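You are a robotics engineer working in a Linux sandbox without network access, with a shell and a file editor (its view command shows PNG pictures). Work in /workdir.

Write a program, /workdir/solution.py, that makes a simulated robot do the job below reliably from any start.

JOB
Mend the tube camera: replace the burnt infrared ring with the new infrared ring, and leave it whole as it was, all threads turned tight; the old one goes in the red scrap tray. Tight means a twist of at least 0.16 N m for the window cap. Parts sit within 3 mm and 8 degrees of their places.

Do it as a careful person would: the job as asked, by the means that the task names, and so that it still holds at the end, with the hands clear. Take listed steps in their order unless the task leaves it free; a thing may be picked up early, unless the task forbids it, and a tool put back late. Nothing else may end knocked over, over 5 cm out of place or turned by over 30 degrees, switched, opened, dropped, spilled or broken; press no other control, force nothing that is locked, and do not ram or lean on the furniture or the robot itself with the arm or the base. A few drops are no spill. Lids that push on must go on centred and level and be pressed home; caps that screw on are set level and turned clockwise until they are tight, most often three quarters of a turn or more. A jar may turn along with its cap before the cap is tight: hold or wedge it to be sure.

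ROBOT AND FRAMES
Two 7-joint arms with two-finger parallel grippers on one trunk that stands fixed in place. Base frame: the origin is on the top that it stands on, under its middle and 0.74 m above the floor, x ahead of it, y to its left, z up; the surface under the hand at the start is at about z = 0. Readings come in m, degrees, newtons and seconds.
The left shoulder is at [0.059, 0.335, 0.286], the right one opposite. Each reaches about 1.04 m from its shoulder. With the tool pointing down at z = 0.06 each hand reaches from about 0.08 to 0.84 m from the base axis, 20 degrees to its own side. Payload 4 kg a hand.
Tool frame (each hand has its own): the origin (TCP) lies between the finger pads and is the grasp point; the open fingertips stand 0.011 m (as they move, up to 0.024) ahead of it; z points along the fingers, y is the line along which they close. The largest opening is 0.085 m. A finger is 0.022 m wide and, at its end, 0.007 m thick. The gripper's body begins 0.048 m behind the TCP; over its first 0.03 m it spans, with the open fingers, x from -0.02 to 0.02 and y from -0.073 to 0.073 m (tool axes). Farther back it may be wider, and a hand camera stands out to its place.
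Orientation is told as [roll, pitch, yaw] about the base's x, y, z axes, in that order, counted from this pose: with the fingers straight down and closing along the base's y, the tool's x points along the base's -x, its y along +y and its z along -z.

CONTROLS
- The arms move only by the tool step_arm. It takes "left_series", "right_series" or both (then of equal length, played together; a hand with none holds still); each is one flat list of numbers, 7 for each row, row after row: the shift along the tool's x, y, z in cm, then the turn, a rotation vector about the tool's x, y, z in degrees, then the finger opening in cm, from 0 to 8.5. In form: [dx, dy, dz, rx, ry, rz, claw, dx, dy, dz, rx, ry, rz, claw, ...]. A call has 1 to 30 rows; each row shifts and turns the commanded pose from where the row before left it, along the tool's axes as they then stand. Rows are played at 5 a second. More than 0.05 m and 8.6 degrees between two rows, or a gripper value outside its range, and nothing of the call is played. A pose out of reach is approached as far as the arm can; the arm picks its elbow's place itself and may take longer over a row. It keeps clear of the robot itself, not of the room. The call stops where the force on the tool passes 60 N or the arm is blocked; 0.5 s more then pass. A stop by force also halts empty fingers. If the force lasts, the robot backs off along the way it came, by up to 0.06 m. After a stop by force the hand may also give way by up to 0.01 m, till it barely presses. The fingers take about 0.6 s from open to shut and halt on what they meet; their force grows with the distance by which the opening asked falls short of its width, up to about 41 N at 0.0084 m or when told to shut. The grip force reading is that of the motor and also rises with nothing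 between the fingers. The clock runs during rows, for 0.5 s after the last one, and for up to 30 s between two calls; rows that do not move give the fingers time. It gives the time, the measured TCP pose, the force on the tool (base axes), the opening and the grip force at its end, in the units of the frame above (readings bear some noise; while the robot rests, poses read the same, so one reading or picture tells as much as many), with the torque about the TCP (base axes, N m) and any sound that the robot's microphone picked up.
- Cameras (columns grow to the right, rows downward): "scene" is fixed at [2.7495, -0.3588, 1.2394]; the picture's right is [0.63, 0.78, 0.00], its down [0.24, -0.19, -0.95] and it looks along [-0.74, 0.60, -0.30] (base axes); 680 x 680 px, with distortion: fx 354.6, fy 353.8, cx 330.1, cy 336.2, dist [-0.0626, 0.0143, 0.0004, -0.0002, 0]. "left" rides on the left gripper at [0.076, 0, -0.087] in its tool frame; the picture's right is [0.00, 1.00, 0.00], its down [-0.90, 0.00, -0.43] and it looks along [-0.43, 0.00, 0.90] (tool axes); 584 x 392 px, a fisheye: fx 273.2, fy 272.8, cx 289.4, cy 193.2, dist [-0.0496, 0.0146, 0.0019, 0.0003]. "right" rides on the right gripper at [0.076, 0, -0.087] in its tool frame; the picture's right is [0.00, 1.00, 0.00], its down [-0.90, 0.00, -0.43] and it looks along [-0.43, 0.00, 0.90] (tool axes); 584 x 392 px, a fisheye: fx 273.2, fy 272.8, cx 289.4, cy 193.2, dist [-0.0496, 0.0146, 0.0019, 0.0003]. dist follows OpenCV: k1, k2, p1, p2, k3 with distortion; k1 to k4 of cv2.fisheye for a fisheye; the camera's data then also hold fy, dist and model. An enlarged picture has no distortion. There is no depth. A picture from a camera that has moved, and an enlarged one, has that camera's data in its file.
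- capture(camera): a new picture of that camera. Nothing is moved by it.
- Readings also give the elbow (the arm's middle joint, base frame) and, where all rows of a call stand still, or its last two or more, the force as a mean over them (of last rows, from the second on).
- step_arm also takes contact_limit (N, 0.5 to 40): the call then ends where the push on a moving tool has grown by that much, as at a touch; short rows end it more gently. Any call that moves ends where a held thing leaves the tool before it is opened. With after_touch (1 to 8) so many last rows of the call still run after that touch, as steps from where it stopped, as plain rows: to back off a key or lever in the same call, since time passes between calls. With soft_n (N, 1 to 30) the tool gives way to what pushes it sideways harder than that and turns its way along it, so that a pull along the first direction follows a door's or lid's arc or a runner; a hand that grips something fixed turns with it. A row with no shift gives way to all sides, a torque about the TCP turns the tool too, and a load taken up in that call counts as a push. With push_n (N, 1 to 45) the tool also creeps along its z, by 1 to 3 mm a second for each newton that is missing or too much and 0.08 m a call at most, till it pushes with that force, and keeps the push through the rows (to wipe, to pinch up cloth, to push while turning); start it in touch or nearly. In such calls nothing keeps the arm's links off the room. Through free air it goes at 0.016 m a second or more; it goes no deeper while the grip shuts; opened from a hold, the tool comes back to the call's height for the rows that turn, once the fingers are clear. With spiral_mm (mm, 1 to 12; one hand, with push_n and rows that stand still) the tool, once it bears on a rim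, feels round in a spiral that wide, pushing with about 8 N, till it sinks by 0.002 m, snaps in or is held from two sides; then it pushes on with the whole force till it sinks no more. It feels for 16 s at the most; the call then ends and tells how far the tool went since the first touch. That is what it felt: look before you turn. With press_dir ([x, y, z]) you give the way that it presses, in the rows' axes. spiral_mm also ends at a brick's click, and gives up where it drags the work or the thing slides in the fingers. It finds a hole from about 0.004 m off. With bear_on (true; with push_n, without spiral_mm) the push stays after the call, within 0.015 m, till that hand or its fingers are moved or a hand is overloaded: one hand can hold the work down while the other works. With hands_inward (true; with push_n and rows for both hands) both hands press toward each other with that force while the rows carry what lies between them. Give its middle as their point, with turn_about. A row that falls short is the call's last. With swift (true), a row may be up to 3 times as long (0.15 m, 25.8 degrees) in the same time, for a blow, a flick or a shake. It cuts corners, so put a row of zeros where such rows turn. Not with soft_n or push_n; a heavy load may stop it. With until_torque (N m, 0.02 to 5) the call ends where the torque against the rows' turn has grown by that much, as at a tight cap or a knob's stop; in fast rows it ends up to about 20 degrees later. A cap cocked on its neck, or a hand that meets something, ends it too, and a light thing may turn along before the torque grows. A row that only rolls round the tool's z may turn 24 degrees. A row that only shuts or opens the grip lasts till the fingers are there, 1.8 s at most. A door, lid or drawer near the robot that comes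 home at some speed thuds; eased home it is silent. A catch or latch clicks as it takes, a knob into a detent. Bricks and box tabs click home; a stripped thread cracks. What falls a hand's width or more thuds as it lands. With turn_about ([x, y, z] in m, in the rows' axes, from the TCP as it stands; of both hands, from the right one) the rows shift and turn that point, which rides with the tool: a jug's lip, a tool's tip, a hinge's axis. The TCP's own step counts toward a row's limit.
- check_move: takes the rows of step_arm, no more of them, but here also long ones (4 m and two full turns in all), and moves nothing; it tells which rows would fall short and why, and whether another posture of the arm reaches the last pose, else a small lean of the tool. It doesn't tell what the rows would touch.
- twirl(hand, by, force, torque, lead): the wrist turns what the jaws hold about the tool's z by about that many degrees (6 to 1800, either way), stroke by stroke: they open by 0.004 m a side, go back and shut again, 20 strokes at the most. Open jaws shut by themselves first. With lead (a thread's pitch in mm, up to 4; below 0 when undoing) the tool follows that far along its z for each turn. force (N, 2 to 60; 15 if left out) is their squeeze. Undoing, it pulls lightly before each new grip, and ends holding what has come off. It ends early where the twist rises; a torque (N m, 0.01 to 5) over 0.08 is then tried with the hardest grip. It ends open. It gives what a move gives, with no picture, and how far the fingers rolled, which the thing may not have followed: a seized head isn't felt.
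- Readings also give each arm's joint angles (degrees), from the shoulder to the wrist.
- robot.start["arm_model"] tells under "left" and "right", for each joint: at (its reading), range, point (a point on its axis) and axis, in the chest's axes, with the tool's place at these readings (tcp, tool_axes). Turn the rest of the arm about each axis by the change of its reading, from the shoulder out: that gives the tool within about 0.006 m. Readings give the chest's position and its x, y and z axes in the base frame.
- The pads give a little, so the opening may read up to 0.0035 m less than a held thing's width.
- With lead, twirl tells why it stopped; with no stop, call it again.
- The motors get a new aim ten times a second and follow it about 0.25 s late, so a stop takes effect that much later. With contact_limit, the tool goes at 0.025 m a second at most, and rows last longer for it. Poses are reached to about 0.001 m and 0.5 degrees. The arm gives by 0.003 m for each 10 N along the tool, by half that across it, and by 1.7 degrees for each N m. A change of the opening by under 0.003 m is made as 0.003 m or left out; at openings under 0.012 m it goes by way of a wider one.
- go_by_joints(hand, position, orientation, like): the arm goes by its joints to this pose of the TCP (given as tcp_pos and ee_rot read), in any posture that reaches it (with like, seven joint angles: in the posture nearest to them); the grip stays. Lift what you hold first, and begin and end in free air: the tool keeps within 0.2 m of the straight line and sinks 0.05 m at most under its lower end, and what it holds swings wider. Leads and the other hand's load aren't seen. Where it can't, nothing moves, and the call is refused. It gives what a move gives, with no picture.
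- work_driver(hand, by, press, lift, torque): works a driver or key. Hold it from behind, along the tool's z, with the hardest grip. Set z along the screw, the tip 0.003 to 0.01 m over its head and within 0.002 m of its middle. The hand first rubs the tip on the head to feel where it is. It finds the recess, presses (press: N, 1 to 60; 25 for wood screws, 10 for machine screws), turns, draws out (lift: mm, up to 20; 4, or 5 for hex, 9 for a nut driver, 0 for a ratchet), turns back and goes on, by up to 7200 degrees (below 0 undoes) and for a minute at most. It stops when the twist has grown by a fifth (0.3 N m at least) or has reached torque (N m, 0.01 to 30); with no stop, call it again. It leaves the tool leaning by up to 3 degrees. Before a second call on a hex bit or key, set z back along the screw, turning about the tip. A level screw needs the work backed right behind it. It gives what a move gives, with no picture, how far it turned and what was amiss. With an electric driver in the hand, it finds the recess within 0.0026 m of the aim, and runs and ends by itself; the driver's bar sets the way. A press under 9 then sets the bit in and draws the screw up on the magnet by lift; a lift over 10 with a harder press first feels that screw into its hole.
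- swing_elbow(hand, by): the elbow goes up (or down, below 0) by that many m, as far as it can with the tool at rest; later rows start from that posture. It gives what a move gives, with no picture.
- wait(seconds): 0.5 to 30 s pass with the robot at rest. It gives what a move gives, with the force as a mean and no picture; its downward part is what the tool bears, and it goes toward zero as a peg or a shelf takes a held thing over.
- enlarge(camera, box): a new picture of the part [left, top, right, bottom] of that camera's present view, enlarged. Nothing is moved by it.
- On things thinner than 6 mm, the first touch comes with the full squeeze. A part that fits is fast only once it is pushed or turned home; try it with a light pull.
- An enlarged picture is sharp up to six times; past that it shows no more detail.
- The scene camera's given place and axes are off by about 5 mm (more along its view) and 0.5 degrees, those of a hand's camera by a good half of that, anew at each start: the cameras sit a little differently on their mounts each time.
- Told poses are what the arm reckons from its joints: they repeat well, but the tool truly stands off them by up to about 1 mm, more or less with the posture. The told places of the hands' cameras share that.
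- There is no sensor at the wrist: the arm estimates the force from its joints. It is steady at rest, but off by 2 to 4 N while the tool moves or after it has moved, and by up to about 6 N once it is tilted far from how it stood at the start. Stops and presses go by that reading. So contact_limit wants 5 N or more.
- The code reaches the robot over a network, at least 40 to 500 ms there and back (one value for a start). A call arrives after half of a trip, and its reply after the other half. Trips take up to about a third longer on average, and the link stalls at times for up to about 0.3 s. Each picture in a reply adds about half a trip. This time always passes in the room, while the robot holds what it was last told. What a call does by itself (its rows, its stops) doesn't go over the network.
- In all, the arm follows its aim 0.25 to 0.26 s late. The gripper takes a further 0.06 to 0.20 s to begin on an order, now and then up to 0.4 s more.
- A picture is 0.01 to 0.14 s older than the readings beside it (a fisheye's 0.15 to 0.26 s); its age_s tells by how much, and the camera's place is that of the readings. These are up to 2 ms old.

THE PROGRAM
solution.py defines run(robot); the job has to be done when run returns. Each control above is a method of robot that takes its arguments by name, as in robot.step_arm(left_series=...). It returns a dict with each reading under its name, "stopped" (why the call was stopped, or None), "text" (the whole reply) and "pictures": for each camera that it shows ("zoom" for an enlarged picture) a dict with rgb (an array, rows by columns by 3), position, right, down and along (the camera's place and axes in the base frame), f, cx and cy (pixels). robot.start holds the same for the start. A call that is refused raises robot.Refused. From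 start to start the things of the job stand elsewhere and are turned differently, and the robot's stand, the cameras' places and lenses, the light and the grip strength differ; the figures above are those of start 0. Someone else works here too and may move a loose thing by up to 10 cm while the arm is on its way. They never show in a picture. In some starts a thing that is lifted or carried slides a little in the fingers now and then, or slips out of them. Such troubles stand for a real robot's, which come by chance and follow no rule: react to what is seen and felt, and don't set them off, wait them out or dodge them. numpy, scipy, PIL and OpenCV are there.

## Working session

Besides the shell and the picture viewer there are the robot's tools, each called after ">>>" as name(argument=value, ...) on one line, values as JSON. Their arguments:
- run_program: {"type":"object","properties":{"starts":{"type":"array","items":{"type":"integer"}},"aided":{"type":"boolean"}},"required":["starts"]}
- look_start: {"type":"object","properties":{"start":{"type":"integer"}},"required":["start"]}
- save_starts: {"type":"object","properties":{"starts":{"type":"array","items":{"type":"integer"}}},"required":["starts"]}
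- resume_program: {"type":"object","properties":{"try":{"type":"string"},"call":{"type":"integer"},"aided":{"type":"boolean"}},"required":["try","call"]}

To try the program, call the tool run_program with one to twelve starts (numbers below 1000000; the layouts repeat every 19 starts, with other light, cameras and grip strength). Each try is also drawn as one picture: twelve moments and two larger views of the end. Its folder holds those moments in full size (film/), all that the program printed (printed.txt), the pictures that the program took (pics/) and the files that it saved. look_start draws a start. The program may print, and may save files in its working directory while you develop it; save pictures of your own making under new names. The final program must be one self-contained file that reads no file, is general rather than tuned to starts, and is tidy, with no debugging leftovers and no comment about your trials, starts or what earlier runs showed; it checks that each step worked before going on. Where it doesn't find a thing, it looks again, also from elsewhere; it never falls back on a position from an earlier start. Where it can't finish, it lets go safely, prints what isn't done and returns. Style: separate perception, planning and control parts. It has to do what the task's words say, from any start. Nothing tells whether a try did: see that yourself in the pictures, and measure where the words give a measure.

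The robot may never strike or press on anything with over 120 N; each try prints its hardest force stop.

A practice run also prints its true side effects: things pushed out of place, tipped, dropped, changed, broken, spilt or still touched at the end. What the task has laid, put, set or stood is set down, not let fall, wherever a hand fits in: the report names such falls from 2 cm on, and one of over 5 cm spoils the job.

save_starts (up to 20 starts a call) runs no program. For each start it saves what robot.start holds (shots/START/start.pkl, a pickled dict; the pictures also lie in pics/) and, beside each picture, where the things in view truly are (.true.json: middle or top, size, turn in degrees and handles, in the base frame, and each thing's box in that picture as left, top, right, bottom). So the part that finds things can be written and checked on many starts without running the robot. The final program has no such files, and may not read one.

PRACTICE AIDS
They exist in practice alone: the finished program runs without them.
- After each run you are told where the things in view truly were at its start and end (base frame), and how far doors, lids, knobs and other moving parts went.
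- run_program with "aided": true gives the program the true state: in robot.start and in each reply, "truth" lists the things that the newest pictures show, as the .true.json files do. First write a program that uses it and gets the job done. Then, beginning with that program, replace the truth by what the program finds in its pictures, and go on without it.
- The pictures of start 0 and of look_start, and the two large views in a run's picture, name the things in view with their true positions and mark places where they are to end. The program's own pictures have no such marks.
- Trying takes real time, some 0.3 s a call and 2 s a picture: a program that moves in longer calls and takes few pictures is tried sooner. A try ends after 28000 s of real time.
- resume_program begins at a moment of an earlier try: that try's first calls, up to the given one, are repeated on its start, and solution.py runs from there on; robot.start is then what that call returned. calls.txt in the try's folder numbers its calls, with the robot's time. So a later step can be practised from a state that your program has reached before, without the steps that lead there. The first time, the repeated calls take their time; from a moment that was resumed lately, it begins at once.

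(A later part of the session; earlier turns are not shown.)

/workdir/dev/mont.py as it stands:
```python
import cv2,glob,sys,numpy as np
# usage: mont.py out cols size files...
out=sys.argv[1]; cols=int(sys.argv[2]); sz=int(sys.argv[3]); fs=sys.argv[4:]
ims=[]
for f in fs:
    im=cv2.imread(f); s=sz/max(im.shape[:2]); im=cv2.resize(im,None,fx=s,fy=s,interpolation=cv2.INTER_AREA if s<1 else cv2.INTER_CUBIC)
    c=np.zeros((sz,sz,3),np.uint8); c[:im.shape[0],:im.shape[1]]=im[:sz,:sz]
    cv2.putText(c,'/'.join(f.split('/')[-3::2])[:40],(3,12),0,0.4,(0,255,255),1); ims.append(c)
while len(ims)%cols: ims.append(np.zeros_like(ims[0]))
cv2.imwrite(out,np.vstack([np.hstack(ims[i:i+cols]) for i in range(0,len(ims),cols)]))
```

>>> run_program(starts=[3], aided=true)

```text
start 3: the program ran to its end; ended at 602 s after 266 calls; force stops 0; side effects: none; picture: runs/014_start3/film.png
truly, at the start (base frame, m): tube camera middle [0.552, -0.047, 0.067], turned 38.0 degrees; new infrared ring middle [0.536, 0.107, 0.015], turned 73.0 degrees; window cap middle [0.552, -0.047, 0.111], turned 38.0 degrees; sun shade middle [0.552, -0.047, 0.111], turned 38.0 degrees; red scrap tray top [0.545, 0.198, 0.013], turned 90.0 degrees; red scrap tray middle [0.545, 0.198, 0.02], turned 90.0 degrees; tube camera leaflet middle [0.218, -0.019, 0.133], turned 90.0 degrees; grey job board middle [0.515, -0.03, 0.005], turned 90.0 degrees
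truly, at the end (base frame, m): tube camera middle [0.554, -0.052, 0.067], turned 34.0 degrees; new infrared ring middle [0.554, -0.052, 0.103], turned 64.0 degrees; lens collar middle [0.554, -0.051, 0.123], turned 38.0 degrees; window cap middle [0.554, -0.052, 0.111], turned -135.0 degrees; sun shade middle [0.554, -0.052, 0.111], turned 36.0 degrees; burnt infrared ring middle [0.546, 0.198, 0.019], turned -4.0 degrees; red scrap tray top [0.545, 0.199, 0.013], turned 90.0 degrees; grey job board middle [0.515, -0.029, 0.005], turned 90.0 degrees; red scrap tray middle [0.545, 0.199, 0.02], turned 90.0 degrees; tube camera leaflet middle [0.218, -0.019, 0.133], turned 90.0 degrees
673] r[-0.1 -0.1 90. ] F[ 1.2 -1.7  0.5] Tz0.14 w58.2 g40.8 j7 42  
< grasp True
   #246 t571 l step n2  p[0.4555 0.0379 0.0829] r[-0.1  0.  90. ] F[-0.7 -0.8  0.1] Tz-0.01 w58.2 g40.5 j7 42  
> slide_on sun shade
   #247 t572 l step n4  p[0.4561 0.0386 0.2073] r[-0.1 -0.1 90. ] F[-1.  -0.5 -0.2] Tz-0.06 w58.2 g40.2 j7 45  
   #248 t574 l step n3  p[0.553  0.0079 0.2071] r[ 0.2 -0.1 90. ] F[-0.4  1.7 -1. ] Tz-0.07 w58.2 g40.6 j7 50  
  #250 MEAS window cap guess [ 0.5531 -0.0516  0.0888] -> [ 0.5538 -0.052   0.0888] lean [0. 0.] sup 1.00 lamp 0.0 true [ 0.554 -0.051  0.089] yaw -135.0 tilt 0 ERR [-0.2 -1.  -0.2]
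  #252 MEAS sun shade guess [0.5531 0.008  0.1491] -> [0.5531 0.0082 0.1485] lean [0. 0.] sup 0.89 lamp 0.0 true [0.553 0.008 0.148] yaw 36.0 tilt 0 ERR [0.1 0.2 0.5]
   #253 t578 l step n2  p[ 0.5542 -0.0514  0.2071] r[ 0.2 -0.2 90.1] F[-0.5  0.  -0.6] Tz-0.02 w58.2 g40.2 j7 46  
   #254 t584 l step n24 {'contact_limit': 6.0} p[ 0.5537 -0.0522  0.1384] r[ 0.1 -0.1 90. ] F[-1.3  0.1  4.1] Tz0.16 w58.2 g40.8 j7 45  
< slide_on True
> press_shade 
   #255 t587 l step n15 {'push_n': 25} p[ 0.5538 -0.0521  0.137 ] r[ 0.   0.  90.1] F[-7.2  5.6 24.6] Tz0.10 w58.2 g40.6 j7 45  ['heard: snap']
   #256 t588 l step n3  p[ 0.5536 -0.0519  0.1371] r[ 0.  0. 90.] F[-4.6  3.3 15.2] Tz0.15 w58.2 g40.6 j7 45  
   #257 t590 l step n3  p[ 0.5532 -0.0521  0.1272] r[ 0.  0. 90.] F[ 0.6 -0.7 -2.1] Tz0.06 w75.2 g0.0 j7 45  
   #258 t591 l step n2  p[ 0.5529 -0.0516  0.1824] r[ 0.  0. 90.] F[-0.1 -0.5 -0.8] Tz0.02 w75.2 g0.2 j7 46  
   #259 t592 l step n1  p[ 0.5545 -0.0527  0.1879] r[ 0.  0. 90.] F[-0.6 -0.2 -2.1] Tz-0.03 w75.2 g0.1 j7 46  
  #261 MEAS sun shade guess [ 0.5538 -0.052   0.0788] -> [ 0.5536 -0.0518  0.079 ] lean [0. 0.] sup 0.98 lamp 0.0 true [ 0.554 -0.052  0.079] yaw 36.0 tilt 0 ERR [-0.4  0.2 -0. ]
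> leave_tube 
   #262 t594 l step n3  p[ 0.5544 -0.0522  0.2788] r[ 0.  0. 90.] F[-0.1 -1.2  1.1] Tz0.10 w75.2 g0.1 j7 48  
   #263 t597 l step n5  p[0.4747 0.097  0.2782] r[ 0.  0. 90.] F[ 0.  -0.4  0.5] Tz0.04 w85.1 g0.1 j7 54  
   #264 t598 r step n3  p[ 0.5535 -0.0555  0.0534] r[ -0.6  82.6 -90.4] F[3.5 1.3 0. ] Tz0.61 w85.1 g0.0 j7 133  
   #265 t600 r step n6  p[ 0.5539 -0.1358  0.0578] r[ -0.6  82.5 -90.5] F[2.2 0.5 0.1] Tz0.33 w85.1 g0.1 j7 131  
   #266 t602 r step n3  p[ 0.5546 -0.1963  0.1479] r[ -0.5  82.4 -90.4] F[2.9 0.6 0. ] Tz0.60 w85.1 g0.0 j7 124  
The tube camera is mended and the burnt ring lies in the scrap tray.
REAL 2098 s, calls 266
```

```bash
cd /workdir; grep -v "^   #.* step n[0-9]*  p" runs/014_start3/printed.txt | cut -c1-260
```

```text
> survey 
  #4 capture
> spot_part sun shade 0.07900000000000001
  #6 MEAS sun shade guess [ 0.496 -0.016  0.079] -> NONE true [ 0.552 -0.047  0.079] yaw 38.0 tilt 0
  #8 MEAS sun shade guess [ 0.546 -0.05   0.079] -> [ 0.551  -0.0488  0.0764] lean [0. 0.] sup 0.84 lamp 0.0 true [ 0.552 -0.047  0.079] yaw 38.0 tilt 0 ERR [-1.  -1.8 -2.6]
< spot_part [ 0.551  -0.0488  0.0764]
> spot_part new infrared ring 0.009000000000000001
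  #10 MEAS new infrared ring guess [0.533 0.104 0.009] -> [0.5344 0.1055 0.0067] lean [0. 0.] sup 1.00 lamp 13.0 true [0.536 0.107 0.009] yaw 73.0 tilt 0 ERR [-1.6 -1.5 -2.3]
< spot_part [0.5344 0.1055 0.0067]
  #14 capture
> hold_tube 
> grip_body 
> watch_tube 
  #17 MEAS sun shade guess [ 0.551  -0.0488  0.079 ] -> [ 0.5531 -0.0475  0.076 ] lean [0. 0.] sup 0.99 lamp 0.0 true [ 0.552 -0.047  0.079] yaw 38.0 tilt 0 ERR [ 1.1 -0.5 -3. ]
  #20 MEAS sun shade guess [ 0.5531 -0.0475  0.079 ] -> [ 0.5531 -0.0475  0.0758] lean [0. 0.] sup 1.00 lamp 0.0 true [ 0.552 -0.047  0.079] yaw 38.0 tilt 0 ERR [ 1.1 -0.5 -3.2]
   #21 t31 r step n28 {'contact_limit': 6.0} p[ 0.553  -0.1264  0.0607] r[  0.9  82.  -88.9] F[2.3 0.3 0.2] Tz0.48 w85.1 g0.0 j7 132  
  #23 MEAS sun shade guess [ 0.5531 -0.0475  0.079 ] -> [ 0.5531 -0.0475  0.0759] lean [0. 0.] sup 1.00 lamp 0.0 true [ 0.552 -0.047  0.079] yaw 38.0 tilt 0 ERR [ 1.1 -0.5 -3.1]
   #24 t36 r step n16 {'contact_limit': 6.0} p[ 0.5527 -0.0517  0.0548] r[  0.7  82.  -89.2] F[ 3.6  0.5 -0.8] Tz0.70 w85.1 g0.1 j7 134  
  #26 MEAS sun shade guess [ 0.5531 -0.0475  0.079 ] -> [ 0.5531 -0.0476  0.0759] lean [0. 0.] sup 0.99 lamp 0.0 true [ 0.552 -0.047  0.079] yaw 38.0 tilt 0 ERR [ 1.1 -0.6 -3.1]
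< grip_body True
> calibrate 
  #31 MEAS sun shade guess [ 0.5531 -0.0476  0.079 ] -> [ 0.5527 -0.0471  0.0762] lean [0. 0.] sup 0.98 lamp 0.0 true [ 0.553 -0.048  0.079] yaw 37.0 tilt 0 ERR [-0.3  0.9 -2.8]
  #35 MEAS sun shade guess [ 0.5531 -0.0476  0.079 ] -> [ 0.5533 -0.0489  0.0762] lean [0. 0.] sup 0.99 lamp 0.0 true [ 0.553 -0.048  0.079] yaw 37.0 tilt 0 ERR [ 0.3 -0.9 -2.8]
> feel_top sun shade
   #37 t57 l step n13 {'contact_limit': 6.0} p[ 0.5532 -0.0478  0.1636] r[ 0.1 -0.1 90. ] F[-1.7  0.5  2.3] Tz0.18 w49.6 g0.9 j7 48 STOP stopped in row 12 (left hand): the force on the tool changed by as much as was asked; the commanded pose now lies on the ro
< feel_top 0.14279851164113588
MOUNT [-0.895   0.2854 -2.5875] tube [ 0.553  -0.048   0.0088]
> remove sun shade
> take_off sun shade
  #41 MEAS sun shade guess [ 0.553  -0.048   0.0788] -> [ 0.5529 -0.0483  0.0787] lean [0. 0.] sup 0.98 lamp 0.0 true [ 0.553 -0.048  0.079] yaw 37.0 tilt 0 ERR [-0.1 -0.3 -0.3]
  #43 MEAS sun shade guess [ 0.553  -0.048   0.0788] -> [ 0.5528 -0.0483  0.0788] lean [0. 0.] sup 0.99 lamp 0.0 true [ 0.553 -0.048  0.079] yaw 37.0 tilt 0 ERR [-0.2 -0.3 -0.2]
> grasp sun shade [ 0.5528 -0.0483  0.0788]
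   #45 t67 l step n18 {'contact_limit': 6.0} p[ 0.5531 -0.0484  0.1374] r[ 0.  0. 90.] F[-0.8 -0.3 -0.7] Tz0.08 w75.2 g0.0 j7 48  
< grasp True
> pull_shade 
> park sun shade
> free_spot sun shade
< free_spot [0.456 0.036 0.009]
> best_yaw sun shade [0.456 0.036 0.009] 90.0
< best_yaw 90.0
> set_down sun shade [0.456 0.036 0.009] 90.0 (0.0, 0.009000000000000001)
   #54 t85 l step n23 {'contact_limit': 6.0} p[0.4561 0.0366 0.0913] r[ 0.  -0.1 90. ] F[-0.5 -0.2  1.2] Tz0.12 w58.2 g40.5 j7 45  
  #56 MEAS sun shade guess [0.4561 0.0366 0.0334] -> [0.4558 0.0363 0.0332] lean [0. 0.] sup 0.88 lamp 0.0 true [0.456 0.037 0.032] yaw 36.0 tilt 1 ERR [-0.2 -0.7  1.2]
   #57 t90 l step n14 {'contact_limit': 6.0} p[0.4554 0.0365 0.0684] r[ 0.  -0.1 90. ] F[ 0.  -1.1  1.2] Tz0.12 w58.2 g40.6 j7 45 STOP stopped in row 11 (left hand): the force on the tool changed by as much as was asked; the commanded pose now lies on the row'
< set_down True
> remove window cap
> take_off window cap
  #63 MEAS window cap guess [ 0.5528 -0.0483  0.0888] -> [ 0.5532 -0.0478  0.0889] lean [0. 0.] sup 1.00 lamp 0.0 true [ 0.553 -0.048  0.089] yaw 36.0 tilt 0 ERR [ 0.2  0.2 -0.1]
  #65 MEAS window cap guess [ 0.5528 -0.0483  0.0888] -> [ 0.5532 -0.0477  0.0888] lean [0. 0.] sup 1.00 lamp 0.0 true [ 0.553 -0.048  0.089] yaw 36.0 tilt 0 ERR [ 0.2  0.3 -0.2]
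> grasp window cap [ 0.5532 -0.0477  0.0888]
   #67 t103 l step n17 {'contact_limit': 6.0} p[ 0.5534 -0.0472  0.1266] r[ 0.  -0.1 90. ] F[-1.8  0.5  0.1] Tz0.08 w67.8 g0.0 j7 47  
< grasp True
> unscrew_cap 
   #69 t174 l twir n0 {'by': -1080, 'lead': -1.5, 'force': 30} p[ 0.5529 -0.0482  0.1305] r[  0.4  -0.4 -39.8] F[ 0.5 -0.7  0. ] Tz-0.01 w64.3 g0.1 j7 -161  ['fingers rolled: -771.0']
   #70 t209 l twir n0 {'by': -1080, 'lead': -1.5, 'force': 30} p[ 0.5526 -0.0491  0.1379] r[ -0.2   0.2 -39.8] F[-0.4 -1.1 -2.2] Tz-0.14 w51.5 g40.7 j7 -162 STOP it has come off its thread and is still held ['fingers rolled: -360.0']
> park window cap
> free_spot window cap
< free_spot [0.432 0.148 0.009]
> best_yaw window cap [0.432 0.148 0.009] 90.0
< best_yaw 70.0
> set_down window cap [0.432 0.148 0.009] 70.0 (0.0, 0.009000000000000001)
   #76 t226 l step n23 {'contact_limit': 6.0} p[0.4316 0.1478 0.0737] r[ 0.1  0.1 70.3] F[ 0.   0.9 -0.1] Tz0.05 w51.2 g40.0 j7 65  
  #78 MEAS window cap guess [0.4316 0.1478 0.0354] -> [0.4313 0.149  0.0348] lean [ 0.3 -1.8] sup 0.96 lamp 0.0 true [0.432 0.148 0.034] yaw -163.0 tilt 1 ERR [-0.7  1.   0.8]
   #79 t230 l step n14 {'contact_limit': 6.0} p[0.4312 0.1484 0.0484] r[ 0.1  0.1 70.3] F[-1.1 -0.2  1. ] Tz0.03 w51.2 g39.8 j7 63 STOP stopped in row 11 (left hand): the force on the tool changed by as much as was asked; the commanded pose now lies on the row
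< set_down True
> remove lens collar
> take_off lens collar
  #85 MEAS lens collar guess [ 0.5532 -0.0477  0.1168] -> [ 0.5527 -0.0483  0.1168] lean [0. 0.] sup 0.93 lamp 0.0 true [ 0.553 -0.048  0.117] yaw 36.0 tilt 0 ERR [-0.3 -0.3 -0.2]
  #87 MEAS lens guess [ 0.5532 -0.0477  0.1248] -> [ 0.5528 -0.0484  0.1248] lean [0. 0.] sup 1.00 lamp 0.0 true [ 0.553 -0.048  0.125] yaw 35.0 tilt 0 ERR [-0.2 -0.4 -0.2]
> grasp lens collar [ 0.5528 -0.0484  0.1168]
   #89 t243 l step n11 {'contact_limit': 6.0} p[ 0.5529 -0.0478  0.1423] r[ 0.4  0.1 89.7] F[ 0.1 -0.5  0.3] Tz0.08 w41.3 g0.1 j7 44  
< grasp True
> park lens collar
> free_spot lens collar
< free_spot [0.584 0.044 0.009]
> best_yaw lens collar [0.584 0.044 0.009] 90.0
< best_yaw 120.0
> set_down lens collar [0.584 0.044 0.009] 120.0 (0.0, 0.009000000000000001)
   #94 t255 l step n22 {'contact_limit': 6.0} p[0.584  0.044  0.0595] r[  0.   -0.2 119.8] F[ 0.5 -0.6  1.2] Tz0.16 w25.0 g8.5 j7 24  
  #96 MEAS lens collar guess [0.584 0.044 0.034] -> [0.5841 0.0436 0.0336] lean [0. 0.] sup 0.96 lamp 0.0 true [0.584 0.044 0.034] yaw 65.0 tilt 0 ERR [ 0.1 -0.4 -0.4]
   #97 t259 l step n14 {'contact_limit': 6.0} p[0.5842 0.0443 0.0344] r[  0.   -0.2 119.8] F[-1.1  1.2  2.3] Tz0.11 w25.0 g8.5 j7 24 STOP stopped in row 11 (left hand): the force on the tool changed by as much as was asked; the commanded pose now lies on the r
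< set_down True
> remove lamp diffuser
> take_off lamp diffuser
  #103 MEAS lamp diffuser guess [ 0.5528 -0.0484  0.1078] -> [ 0.5527 -0.0493  0.1081] lean [0. 0.] sup 0.89 lamp 6.4 true [ 0.553 -0.049  0.108] yaw 36.0 tilt 0 ERR [-0.3 -0.3  0.1]
  #105 MEAS lens guess [ 0.5528 -0.0484  0.1248] -> [ 0.5528 -0.0485  0.1248] lean [0. 0.] sup 1.00 lamp 0.0 true [ 0.553 -0.048  0.125] yaw 35.0 tilt 0 ERR [-0.2 -0.5 -0.2]
> grasp lamp diffuser [ 0.5528 -0.0485  0.1078]
   #107 t271 l step n13 {'contact_limit': 6.0} p[ 0.5533 -0.0482  0.1309] r[ 0.1 -0.3 90.2] F[0.2 0.3 1.1] Tz0.18 w57.3 g0.1 j7 44  
< grasp True
> park lamp diffuser
> free_spot lamp diffuser
< free_spot [ 0.424 -0.196  0.009]
> best_yaw lamp diffuser [ 0.424 -0.196  0.009] 90.0
< best_yaw 50.0
> set_down lamp diffuser [ 0.424 -0.196  0.009] 50.0 (0.0, 0.009000000000000001)
   #112 t284 l step n30 {'contact_limit': 6.0} p[ 0.4245 -0.1959  0.0616] r[-0.2  0.  50. ] F[ 0.1 -1.4  0.1] Tz0.19 w40.6 g31.1 j7 62  
   #113 t285 l step n1 {'contact_limit': 6.0} p[ 0.4245 -0.196   0.0576] r[-0.2  0.  50. ] F[-0.1 -0.6  1. ] Tz0.07 w40.6 g31.7 j7 62  
  #115 MEAS lamp diffuser guess [ 0.4245 -0.196   0.0341] -> [ 0.4242 -0.1962  0.034 ] lean [0. 0.] sup 0.93 lamp -3.6 true [ 0.424 -0.197  0.034] yaw -4.0 tilt 0 ERR [0.2 0.8 0. ]
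   #116 t290 l step n14 {'contact_limit': 6.0} p[ 0.4245 -0.1967  0.0319] r[-0.1  0.1 49.9] F[ 0.4 -0.5  0.8] Tz0.12 w40.6 g31.1 j7 62 STOP stopped in row 11 (left hand): the force on the tool changed by as much as was asked; the commanded pose now lies on the
< set_down True
> scrap_old_ring 
> take_off burnt infrared ring
   #121 t297 l step n7 {'contact_limit': 6.0} p[ 0.5527 -0.0482  0.1699] r[-0.1  0.  90.1] F[ 0.5 -1.2  0.4] Tz0.20 w57.6 g0.0 j7 45  
  #123 MEAS burnt infrared ring guess [ 0.5528 -0.0485  0.0968] -> [ 0.5531 -0.0488  0.0971] lean [0. 0.] sup 0.79 lamp 4.9 true [ 0.553 -0.048  0.097] yaw 36.0 tilt 0 ERR [ 0.1 -0.8  0.1]
  #125 MEAS lens guess [ 0.5528 -0.0485  0.1248] -> [ 0.553  -0.0487  0.1248] lean [0. 0.] sup 1.00 lamp 0.0 true [ 0.553 -0.049  0.125] yaw 35.0 tilt 0 ERR [ 0.   0.3 -0.2]
> grasp burnt infrared ring [ 0.553  -0.0487  0.0968]
   #127 t305 l step n17 {'contact_limit': 6.0} p[ 0.5533 -0.0487  0.1209] r[-0.1  0.  90.1] F[-1.2 -0.2  1.1] Tz0.04 w57.6 g0.0 j7 44  
< grasp True
> lay_in_tray 
> look_at_tray 
   #132 t313 l step n2 {'contact_limit': 6.0} p[0.5512 0.2667 0.16  ] r[ 0.1 -0.2 90.1] F[ 1.1 -1.5  0.9] Tz0.13 w40.6 g31.9 j7 72  
  #134 capture
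> best_yaw burnt infrared ring [0.5455 0.197  0.013 ] 90.0
< best_yaw 50.0
> set_down burnt infrared ring [0.5455 0.197  0.013 ] 50.0 (0.004, np.float64(0.013000000000000001))
   #136 t319 l step n11 {'contact_limit': 6.0} p[0.5454 0.197  0.0623] r[ 0.  -0.1 50.1] F[ 0.5 -0.1 -0.2] Tz0.12 w40.6 g31.6 j7 94  
  #138 MEAS burnt infrared ring guess [0.5454 0.197  0.0383] -> [0.5453 0.197  0.0386] lean [0. 0.] sup 0.86 lamp -3.2 true [0.546 0.197 0.038] yaw -4.0 tilt 0 ERR [-0.7  0.   0.6]
   #139 t323 l step n14 {'contact_limit': 6.0} p[0.5455 0.1969 0.037 ] r[ 0.  -0.1 50.1] F[-0.5 -0.2  1.5] Tz0.09 w40.6 g31.9 j7 93 STOP stopped in row 11 (left hand): the force on the tool changed by as much as was asked; the commanded pose now lies on the ro
< set_down True
  #143 MEAS burnt infrared ring guess [0.5454 0.197  0.0135] -> [0.5458 0.1968 0.0134] lean [0. 0.] sup 0.98 lamp -4.1 true [0.546 0.197 0.013] yaw -4.0 tilt 0 ERR [-0.2 -0.2  0.4]
> look_at_tray 
  #147 capture
> install new infrared ring
> pick_up new infrared ring
> best_yaw new infrared ring [0.5344 0.1055 0.0067] 90.0
< best_yaw 90.0
   #149 t336 l step n9 {'contact_limit': 6.0} p[0.5347 0.1063 0.0632] r[ 0.1 -0.1 89.9] F[-2.1  0.4  0.6] Tz0.05 w57.6 g0.1 j7 52  
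  #151 MEAS new infrared ring guess [0.5344 0.1055 0.0067] -> [0.5359 0.107  0.0092] lean [0. 0.] sup 0.96 lamp 13.3 true [0.536 0.107 0.009] yaw 73.0 tilt 0 ERR [-0.1 -0.   0.2]
> grasp new infrared ring [0.5359 0.107  0.0092]
   #153 t342 l step n14 {'contact_limit': 6.0} p[0.5356 0.1072 0.0279] r[ 0.1 -0.1 89.9] F[-1.4 -2.1  1.8] Tz0.09 w57.6 g0.0 j7 51 STOP stopped in row 14 (left hand): the force on the tool changed by as much as was asked; the commanded pose now lies on the row
< grasp True
> slide_on new infrared ring
  #160 MEAS lens guess [ 0.553  -0.0487  0.1248] -> [ 0.553  -0.0501  0.1248] lean [0. 0.] sup 1.00 lamp 0.0 true [ 0.553 -0.05   0.125] yaw 35.0 tilt 0 ERR [-0.  -0.1 -0.2]
  #162 MEAS new infrared ring guess [0.5527 0.0112 0.1417] -> [0.5529 0.0113 0.1429] lean [0. 0.] sup 0.87 lamp 13.2 true [0.553 0.011 0.142] yaw 73.0 tilt 0 ERR [-0.1  0.3  0.9]
   #164 t357 l step n16 {'contact_limit': 6.0} p[ 0.5529 -0.0505  0.12  ] r[ 0.   0.2 81.7] F[-0.4 -0.9  1.7] Tz0.19 w40.0 g23.7 j7 51 STOP stopped in row 16 (left hand): the force on the tool changed by as much as was asked; the commanded pose now lies on the
< slide_on True
  #169 MEAS new infrared ring guess [ 0.553  -0.0501  0.0968] -> [ 0.5535 -0.0505  0.0972] lean [0. 0.] sup 0.81 lamp 4.6 true [ 0.553 -0.05   0.097] yaw 65.0 tilt 0 ERR [ 0.5 -0.5  0.2]
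> install lamp diffuser
> pick_up lamp diffuser
> best_yaw lamp diffuser [ 0.4243 -0.197   0.0087] 50.0
< best_yaw 50.0
   #172 t371 l step n28 {'contact_limit': 6.0} p[ 0.4243 -0.1969  0.0627] r[-0.1 -0.1 49.9] F[-1.1 -0.5 -0.5] Tz0.05 w57.0 g0.0 j7 62  
  #174 MEAS lamp diffuser guess [ 0.4243 -0.197   0.0087] -> [ 0.4243 -0.1974  0.009 ] lean [0. 0.] sup 1.00 lamp -4.1 true [ 0.424 -0.197  0.009] yaw -4.0 tilt 0 ERR [ 0.3 -0.4 -0. ]
> grasp lamp diffuser [ 0.4243 -0.1974  0.009 ]
   #176 t376 l step n14 {'contact_limit': 6.0} p[ 0.4244 -0.1972  0.028 ] r[-0.1 -0.1 49.9] F[-0.4 -0.8  2.7] Tz0.08 w57.3 g0.9 j7 62 STOP stopped in row 14 (left hand): the force on the tool changed by as much as was asked; the commanded pose now lies on the 
< grasp True
> slide_on lamp diffuser
   #182 t386 l step n9 {'contact_limit': 6.0} p[0.5535 0.0104 0.1653] r[-0.1  0.  90.1] F[-0.4 -0.1  1. ] Tz0.17 w40.6 g31.1 j7 48  
  #184 MEAS lens guess [ 0.553  -0.0501  0.1248] -> [ 0.5531 -0.051   0.1248] lean [0. 0.] sup 1.00 lamp 0.0 true [ 0.553 -0.051  0.125] yaw 35.0 tilt 0 ERR [ 0.1  0.  -0.2]
  #186 MEAS lamp diffuser guess [0.5535 0.0103 0.1421] -> [0.5535 0.01   0.142 ] lean [0. 0.] sup 0.85 lamp 5.9 true [0.554 0.01  0.142] yaw 36.0 tilt 0 ERR [-0.5  0.  -0. ]
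   #188 t393 l step n12 {'contact_limit': 6.0} p[ 0.5536 -0.051   0.1314] r[ 0.1  0.1 89. ] F[-0.3  0.4  2.2] Tz0.12 w40.6 g31.2 j7 45  
< slide_on True
  #193 MEAS lamp diffuser guess [ 0.5531 -0.051   0.1078] -> [ 0.5538 -0.0518  0.1081] lean [0. 0.] sup 0.85 lamp 5.4 true [ 0.554 -0.051  0.108] yaw 35.0 tilt 0 ERR [-0.2 -0.8  0.1]
> install lens collar
> pick_up lens collar
> best_yaw lens collar [0.5842 0.0439 0.0086] 120.0
< best_yaw 120.0
   #195 t403 l step n19 {'contact_limit': 6.0} p[0.5841 0.0441 0.0642] r[  0.    0.1 120.1] F[-1.  -0.1  1.4] Tz0.18 w40.6 g0.0 j7 25  
  #197 MEAS lens collar guess [0.5842 0.0439 0.0086] -> [0.5842 0.0447 0.0086] lean [0. 0.] sup 0.95 lamp 0.0 true [0.584 0.045 0.009] yaw 66.0 tilt 0 ERR [ 0.2 -0.3 -0.4]
> grasp lens collar [0.5842 0.0447 0.0086]
   #199 t409 l step n13 {'contact_limit': 6.0} p[0.5843 0.045  0.031 ] r[  0.   0. 120.] F[-0.9 -1.3  1.3] Tz0.10 w40.6 g0.2 j7 25 STOP stopped in row 13 (left hand): the force on the tool changed by as much as was asked; the commanded pose now lies on the row
< grasp True
> slide_on lens collar
  #206 MEAS lens guess [ 0.5531 -0.051   0.1248] -> [ 0.5533 -0.0514  0.1248] lean [0. 0.] sup 1.00 lamp 0.0 true [ 0.553 -0.051  0.125] yaw 35.0 tilt 0 ERR [ 0.3 -0.4 -0.2]
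  #208 MEAS lens collar guess [0.553  0.0084 0.1425] -> [0.5531 0.0096 0.1409] lean [0. 0.] sup 0.70 lamp 0.0 true [0.553 0.008 0.143] yaw 36.0 tilt 0 ERR [ 0.1  1.6 -2.1]
   #210 t422 l step n9 {'contact_limit': 6.0} p[ 0.5528 -0.0521  0.1437] r[ 0.  -0.2 89.8] F[-2.2  1.1  2. ] Tz0.11 w24.3 g5.2 j7 44  
< slide_on True
  #215 MEAS lens collar guess [ 0.5533 -0.0514  0.1168] -> [ 0.553  -0.051   0.1166] lean [0. 0.] sup 0.90 lamp 0.0 true [ 0.553 -0.051  0.117] yaw 38.0 tilt 0 ERR [-0.  -0.  -0.4]
> install window cap
> pick_up window cap
> best_yaw window cap [0.431  0.1496 0.0097] 70.0
< best_yaw 60.0
   #217 t432 l step n13 {'contact_limit': 6.0} p[0.4306 0.1495 0.0985] r[ 0.   0.  60.1] F[0.6 0.1 1.6] Tz0.15 w67.8 g0.1 j7 74  
  #219 MEAS window cap guess [0.431  0.1496 0.0097] -> [0.4312 0.1491 0.0091] lean [0. 0.] sup 0.97 lamp 0.0 true [0.431 0.149 0.009] yaw -163.0 tilt 0 ERR [0.2 0.1 0.1]
> grasp window cap [0.4312 0.1491 0.0091]
   #221 t438 l step n17 {'contact_limit': 6.0} p[0.4314 0.1489 0.0478] r[-0.1  0.  60.1] F[-1.  -1.2  0.5] Tz-0.06 w67.8 g0.0 j7 71  
< grasp True
> slide_on window cap
  #227 MEAS lens guess [ 0.5533 -0.0514  0.1248] -> [ 0.5531 -0.0516  0.1248] lean [0. 0.] sup 1.00 lamp 0.0 true [ 0.553 -0.051  0.125] yaw 35.0 tilt 0 ERR [ 0.1 -0.6 -0.2]
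  #229 MEAS window cap guess [0.5529 0.0086 0.1437] -> [0.5526 0.0088 0.1431] lean [0. 0.] sup 0.85 lamp 0.0 true [0.553 0.009 0.143] yaw -134.0 tilt 0 ERR [-0.4 -0.2  0.1]
   #231 t453 l step n20 {'contact_limit': 6.0} p[ 0.5532 -0.0511  0.1323] r[ 0.1  0.  90. ] F[-1.  -1.8  1.6] Tz0.11 w51.8 g39.8 j7 44 STOP stopped in row 20 (left hand): the force on the tool changed by as much as was asked; the commanded pose now lies on the
< slide_on True
> tighten_cap 
   #232 t515 l twir n0 {'by': 1500, 'lead': 1.5, 'force': 20, 'torque': 0.28} p[ 0.5531 -0.0518  0.1292] r[  0.4  -0.7 -40.6] F[ 0.  -0.4  0.9] Tz-0.07 w64.6 g0.1 j7 162  ['fingers rolled: 850.0']
   #233 t552 l twir n0 {'by': 1500, 'lead': 1.5, 'force': 20, 'torque': 0.28} p[ 0.553  -0.0514  0.1295] r[ -0.3   0.6 145.6] F[-0.7 -0.5 -0.5] Tz0.00 w65.3 g0.1 j7 -5 STOP the twist at the wrist rose to the torque asked for ['fingers rolled: 218.0']
  #238 MEAS window cap guess [ 0.5531 -0.0516  0.0888] -> [ 0.5534 -0.0514  0.089 ] lean [0. 0.] sup 1.00 lamp 0.0 true [ 0.554 -0.051  0.089] yaw -135.0 tilt 0 ERR [-0.6 -0.4 -0. ]
> install sun shade
> pick_up sun shade
> best_yaw sun shade [0.455  0.0364 0.0099] 90.0
< best_yaw 90.0
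   #240 t562 l step n9 {'contact_limit': 6.0} p[0.4552 0.0364 0.1195] r[-0.1 -0.1 90. ] F[-0.4 -0.7 -0.1] Tz0.12 w75.2 g0.1 j7 43  
  #242 MEAS sun shade guess [0.455  0.0364 0.0099] -> [0.4554 0.038  0.0089] lean [0. 0.] sup 0.98 lamp 0.0 true [0.455 0.038 0.009] yaw 36.0 tilt 0 ERR [ 0.4  0.  -0.1]
> grasp sun shade [0.4554 0.038  0.0089]
   #244 t568 l step n18 {'contact_limit': 6.0} p[0.4552 0.0381 0.0673] r[-0.1 -0.1 90. ] F[ 1.1 -1.7  0.3] Tz0.17 w75.2 g0.1 j7 42  
< grasp True
> slide_on sun shade
  #250 MEAS window cap guess [ 0.5531 -0.0516  0.0888] -> [ 0.5538 -0.052   0.0888] lean [0. 0.] sup 1.00 lamp 0.0 true [ 0.554 -0.051  0.089] yaw -135.0 tilt 0 ERR [-0.2 -1.  -0.2]
  #252 MEAS sun shade guess [0.5531 0.008  0.1491] -> [0.5531 0.0082 0.1485] lean [0. 0.] sup 0.89 lamp 0.0 true [0.553 0.008 0.148] yaw 36.0 tilt 0 ERR [0.1 0.2 0.5]
   #254 t584 l step n24 {'contact_limit': 6.0} p[ 0.5537 -0.0522  0.1384] r[ 0.1 -0.1 90. ] F[-1.3  0.1  4.1] Tz0.16 w58.2 g40.8 j7 45  
< slide_on True
> press_shade 
   #255 t587 l step n15 {'push_n': 25} p[ 0.5538 -0.0521  0.137 ] r[ 0.   0.  90.1] F[-7.2  5.6 24.6] Tz0.10 w58.2 g40.6 j7 45  ['heard: snap']
  #261 MEAS sun shade guess [ 0.5538 -0.052   0.0788] -> [ 0.5536 -0.0518  0.079 ] lean [0. 0.] sup 0.98 lamp 0.0 true [ 0.554 -0.052  0.079] yaw 36.0 tilt 0 ERR [-0.4  0.2 -0. ]
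> leave_tube 
The tube camera is mended and the burnt ring lies in the scrap tray.
REAL 2098 s, calls 266
```

View /workdir/runs/014_start3/film.png

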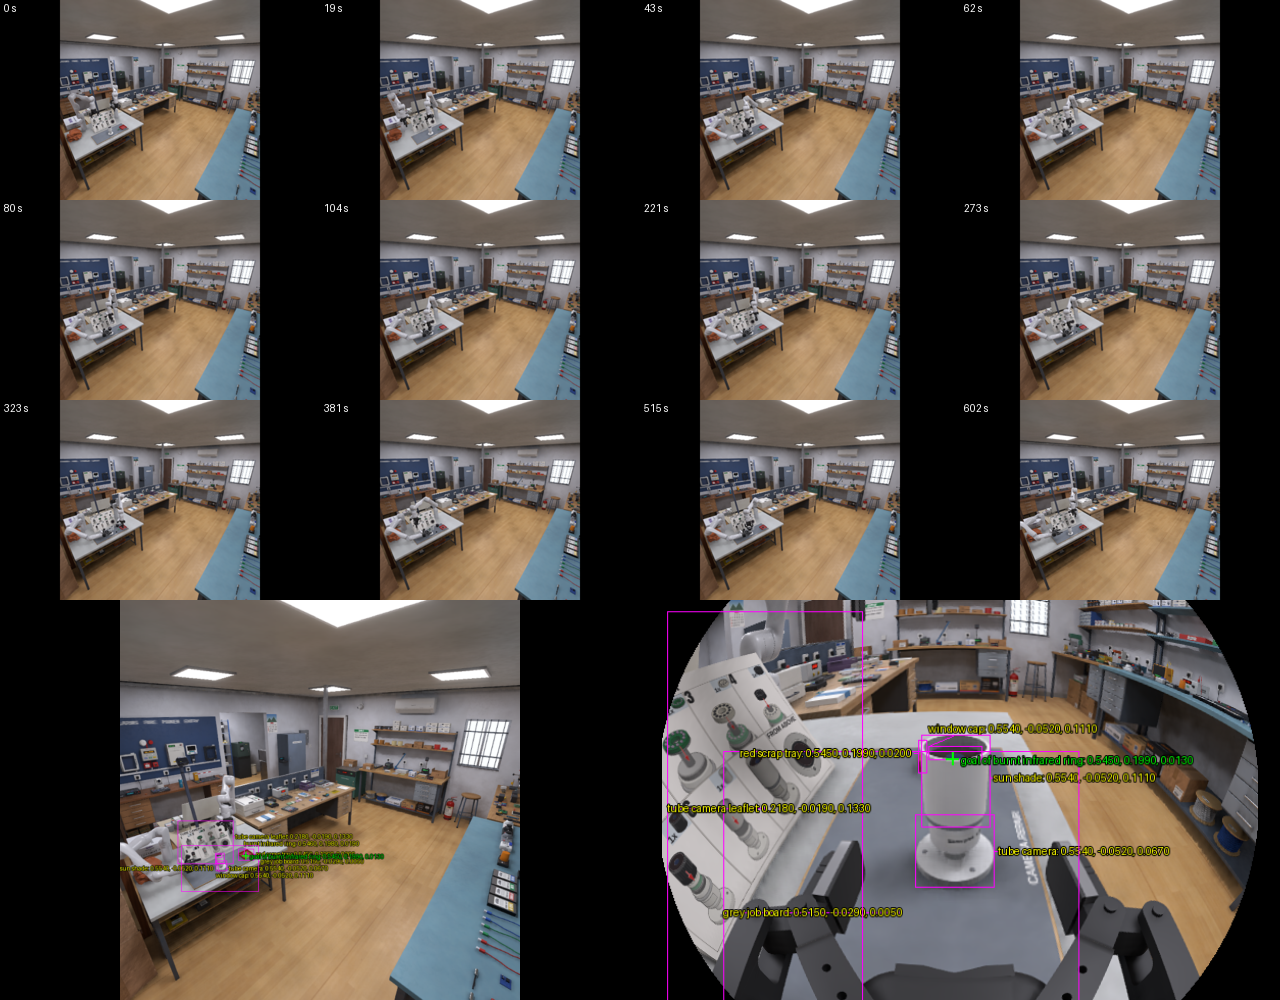

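```bash
cd /workdir; ls -l --time-style=full-iso runs/014_start3/pics/*.png | awk '{print $7,$9}' | cut -c1-8,19- | head -70; grep -n -A8 "> pull_shade" runs/014_start3/printed.txt | cut -c1-200; grep -A6 "> unscrew_cap" runs/014_start3/printed.txt | cut -c1-200; grep " r step" runs/014_start3/printed.txt | cut -c1-200
```

```text
00:00:00 runs/014_start3/pics/000_left.png
00:00:00 runs/014_start3/pics/000_right.png
00:00:00 runs/014_start3/pics/000_scene.png
00:00:00 runs/014_start3/pics/005_left.png
00:00:00 runs/014_start3/pics/007_zoom.png
00:00:00 runs/014_start3/pics/009_zoom.png
00:00:00 runs/014_start3/pics/011_zoom.png
00:00:00 runs/014_start3/pics/016_left.png
00:00:00 runs/014_start3/pics/020_zoom.png
00:00:00 runs/014_start3/pics/024_zoom.png
00:00:00 runs/014_start3/pics/028_zoom.png
00:00:00 runs/014_start3/pics/032_zoom.png
00:00:00 runs/014_start3/pics/038_zoom.png
00:00:00 runs/014_start3/pics/043_zoom.png
00:00:00 runs/014_start3/pics/050_zoom.png
00:00:00 runs/014_start3/pics/052_zoom.png
00:00:00 runs/014_start3/pics/070_zoom.png
00:00:00 runs/014_start3/pics/078_zoom.png
00:00:00 runs/014_start3/pics/081_zoom.png
00:00:00 runs/014_start3/pics/098_zoom.png
00:00:00 runs/014_start3/pics/106_zoom.png
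00:00:00 runs/014_start3/pics/108_zoom.png
00:00:00 runs/014_start3/pics/118_zoom.png
00:00:00 runs/014_start3/pics/126_zoom.png
00:00:00 runs/014_start3/pics/128_zoom.png
00:00:00 runs/014_start3/pics/139_zoom.png
00:00:00 runs/014_start3/pics/148_zoom.png
00:00:00 runs/014_start3/pics/150_zoom.png
00:00:00 runs/014_start3/pics/160_left.png
00:00:00 runs/014_start3/pics/164_zoom.png
00:00:00 runs/014_start3/pics/170_zoom.png
00:00:00 runs/014_start3/pics/174_left.png
00:00:00 runs/014_start3/pics/178_zoom.png
00:00:00 runs/014_start3/pics/188_zoom.png
00:00:00 runs/014_start3/pics/190_zoom.png
00:00:00 runs/014_start3/pics/198_zoom.png
00:00:00 runs/014_start3/pics/203_zoom.png
00:00:00 runs/014_start3/pics/214_zoom.png
00:00:00 runs/014_start3/pics/216_zoom.png
00:00:00 runs/014_start3/pics/223_zoom.png
00:00:00 runs/014_start3/pics/228_zoom.png
00:00:00 runs/014_start3/pics/237_zoom.png
00:00:00 runs/014_start3/pics/239_zoom.png
00:00:00 runs/014_start3/pics/247_zoom.png
00:00:00 runs/014_start3/pics/251_zoom.png
00:00:00 runs/014_start3/pics/259_zoom.png
00:00:00 runs/014_start3/pics/262_zoom.png
00:00:00 runs/014_start3/pics/273_zoom.png
00:00:00 runs/014_start3/pics/277_zoom.png
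00:00:00 runs/014_start3/pics/285_zoom.png
00:00:00 runs/014_start3/pics/287_zoom.png
00:00:00 runs/014_start3/pics/297_zoom.png
51:> pull_shade 
52-   #47 t70 l step n3  p[ 0.5529 -0.0485  0.1376] r[-0.1  0.  90. ] F[-0.5  0.1 -0.7] Tz0.10 w58.2 g40.9 j7 48  
53-   #48 t71 r step n3  p[ 0.5528 -0.0524  0.0547] r[  0.7  82.1 -88.9] F[ 2.8 -1.6  7.3] Tz0.81 w51.2 g40.5 j7 134  
54-   #49 t75 l step n17  p[ 0.5534 -0.0475  0.1564] r[-0.4  0.1 90. ] F[  2.6   1.  -17.7] Tz-0.23 w58.2 g40.2 j7 48  ['heard: pop']
55-   #50 t76 r step n3  p[ 0.5527 -0.0523  0.0578] r[ -1.7  82.8 -91.3] F[ 2.  -1.5  5. ] Tz0.55 w51.2 g40.0 j7 133  
56-   #51 t78 l step n7  p[ 0.553  -0.0487  0.2014] r[ 0.  0. 90.] F[-0.3 -0.6 -0.2] Tz-0.25 w58.2 g40.5 j7 48  
57-> park sun shade
58-> free_spot sun shade
59-< free_spot [0.456 0.036 0.009]
> unscrew_cap 
   #69 t174 l twir n0 {'by': -1080, 'lead': -1.5, 'force': 30} p[ 0.5529 -0.0482  0.1305] r[  0.4  -0.4 -39.8] F[ 0.5 -0.7  0. ] Tz-0.01 w64.3 g0.1 j7 -161  ['fingers rolled: -771.0']
   #70 t209 l twir n0 {'by': -1080, 'lead': -1.5, 'force': 30} p[ 0.5526 -0.0491  0.1379] r[ -0.2   0.2 -39.8] F[-0.4 -1.1 -2.2] Tz-0.14 w51.5 g40.7 j7 -162 STOP it has come off its thread and is stil
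   #71 t210 l step n3  p[ 0.5525 -0.049   0.1377] r[ -0.2   0.3 -39.8] F[-0.3 -1.  -2. ] Tz-0.12 w51.5 g40.0 j7 -162  
   #72 t212 l step n7  p[ 0.553  -0.0487  0.1762] r[ -0.2   0.3 -39.8] F[-0.3 -0.8  0.6] Tz0.01 w51.5 g40.1 j7 -163  
> park window cap
> free_spot window cap
   #1 t3 r step n12  p[ 0.4399 -0.3606  0.2795] r[ -0.2  -0.1 -90.2] F[ 1.8  0.  -2. ] Tz0.07 w85.1 g0.0 j7 84  
   #18 t23 r step n11  p[ 0.5537 -0.2118  0.1655] r[  1.2  82.1 -88.6] F[ 4.4  0.9 -0.2] Tz0.74 w85.1 g0.0 j7 124  
   #21 t31 r step n28 {'contact_limit': 6.0} p[ 0.553  -0.1264  0.0607] r[  0.9  82.  -88.9] F[2.3 0.3 0.2] Tz0.48 w85.1 g0.0 j7 132  
   #24 t36 r step n16 {'contact_limit': 6.0} p[ 0.5527 -0.0517  0.0548] r[  0.7  82.  -89.2] F[ 3.6  0.5 -0.8] Tz0.70 w85.1 g0.1 j7 134  
   #27 t40 r step n3  p[ 0.5528 -0.0515  0.055 ] r[  0.6  82.  -89. ] F[ 1.8  1.8 -0.5] Tz0.67 w51.2 g40.7 j7 134  
   #28 t40 r step n1  p[ 0.5529 -0.0515  0.0549] r[  0.8  82.  -88.9] F[ 2.7 -0.4  2.4] Tz0.99 w51.2 g40.9 j7 134  
   #48 t71 r step n3  p[ 0.5528 -0.0524  0.0547] r[  0.7  82.1 -88.9] F[ 2.8 -1.6  7.3] Tz0.81 w51.2 g40.5 j7 134  
   #50 t76 r step n3  p[ 0.5527 -0.0523  0.0578] r[ -1.7  82.8 -91.3] F[ 2.  -1.5  5. ] Tz0.55 w51.2 g40.0 j7 133  
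   #264 t598 r step n3  p[ 0.5535 -0.0555  0.0534] r[ -0.6  82.6 -90.4] F[3.5 1.3 0. ] Tz0.61 w85.1 g0.0 j7 133  
   #265 t600 r step n6  p[ 0.5539 -0.1358  0.0578] r[ -0.6  82.5 -90.5] F[2.2 0.5 0.1] Tz0.33 w85.1 g0.1 j7 131  
   #266 t602 r step n3  p[ 0.5546 -0.1963  0.1479] r[ -0.5  82.4 -90.4] F[2.9 0.6 0. ] Tz0.60 w85.1 g0.0 j7 124  
```

```bash
cd /workdir; python3 dev/mont.py /tmp/m.png 4 400 runs/014_start3/pics/{005_left,007_zoom,009_zoom,011_zoom,160_left,170_zoom,174_left,190_zoom,247_zoom,251_zoom,273_zoom,277_zoom}.png; ls runs/014_start3/pics/*.png | tail -8; head -20 runs/014_start3/calls.txt
```

```text
runs/014_start3/pics/251_zoom.png
runs/014_start3/pics/259_zoom.png
runs/014_start3/pics/262_zoom.png
runs/014_start3/pics/273_zoom.png
runs/014_start3/pics/277_zoom.png
runs/014_start3/pics/285_zoom.png
runs/014_start3/pics/287_zoom.png
runs/014_start3/pics/297_zoom.png
1 3.1 s step_arm
2 4.7 s step_arm
3 5.8 s wait
4 5.9 s capture
5 7.3 s wait
6 7.4 s enlarge
7 8.7 s wait
8 8.8 s enlarge
9 10.3 s wait
10 10.4 s enlarge
11 13.6 s step_arm
12 16.6 s step_arm
13 17.7 s wait
14 17.8 s capture
15 19.1 s step_arm
16 20.2 s wait
17 20.3 s enlarge
18 23.4 s step_arm
19 24.5 s wait
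20 24.6 s enlarge
```

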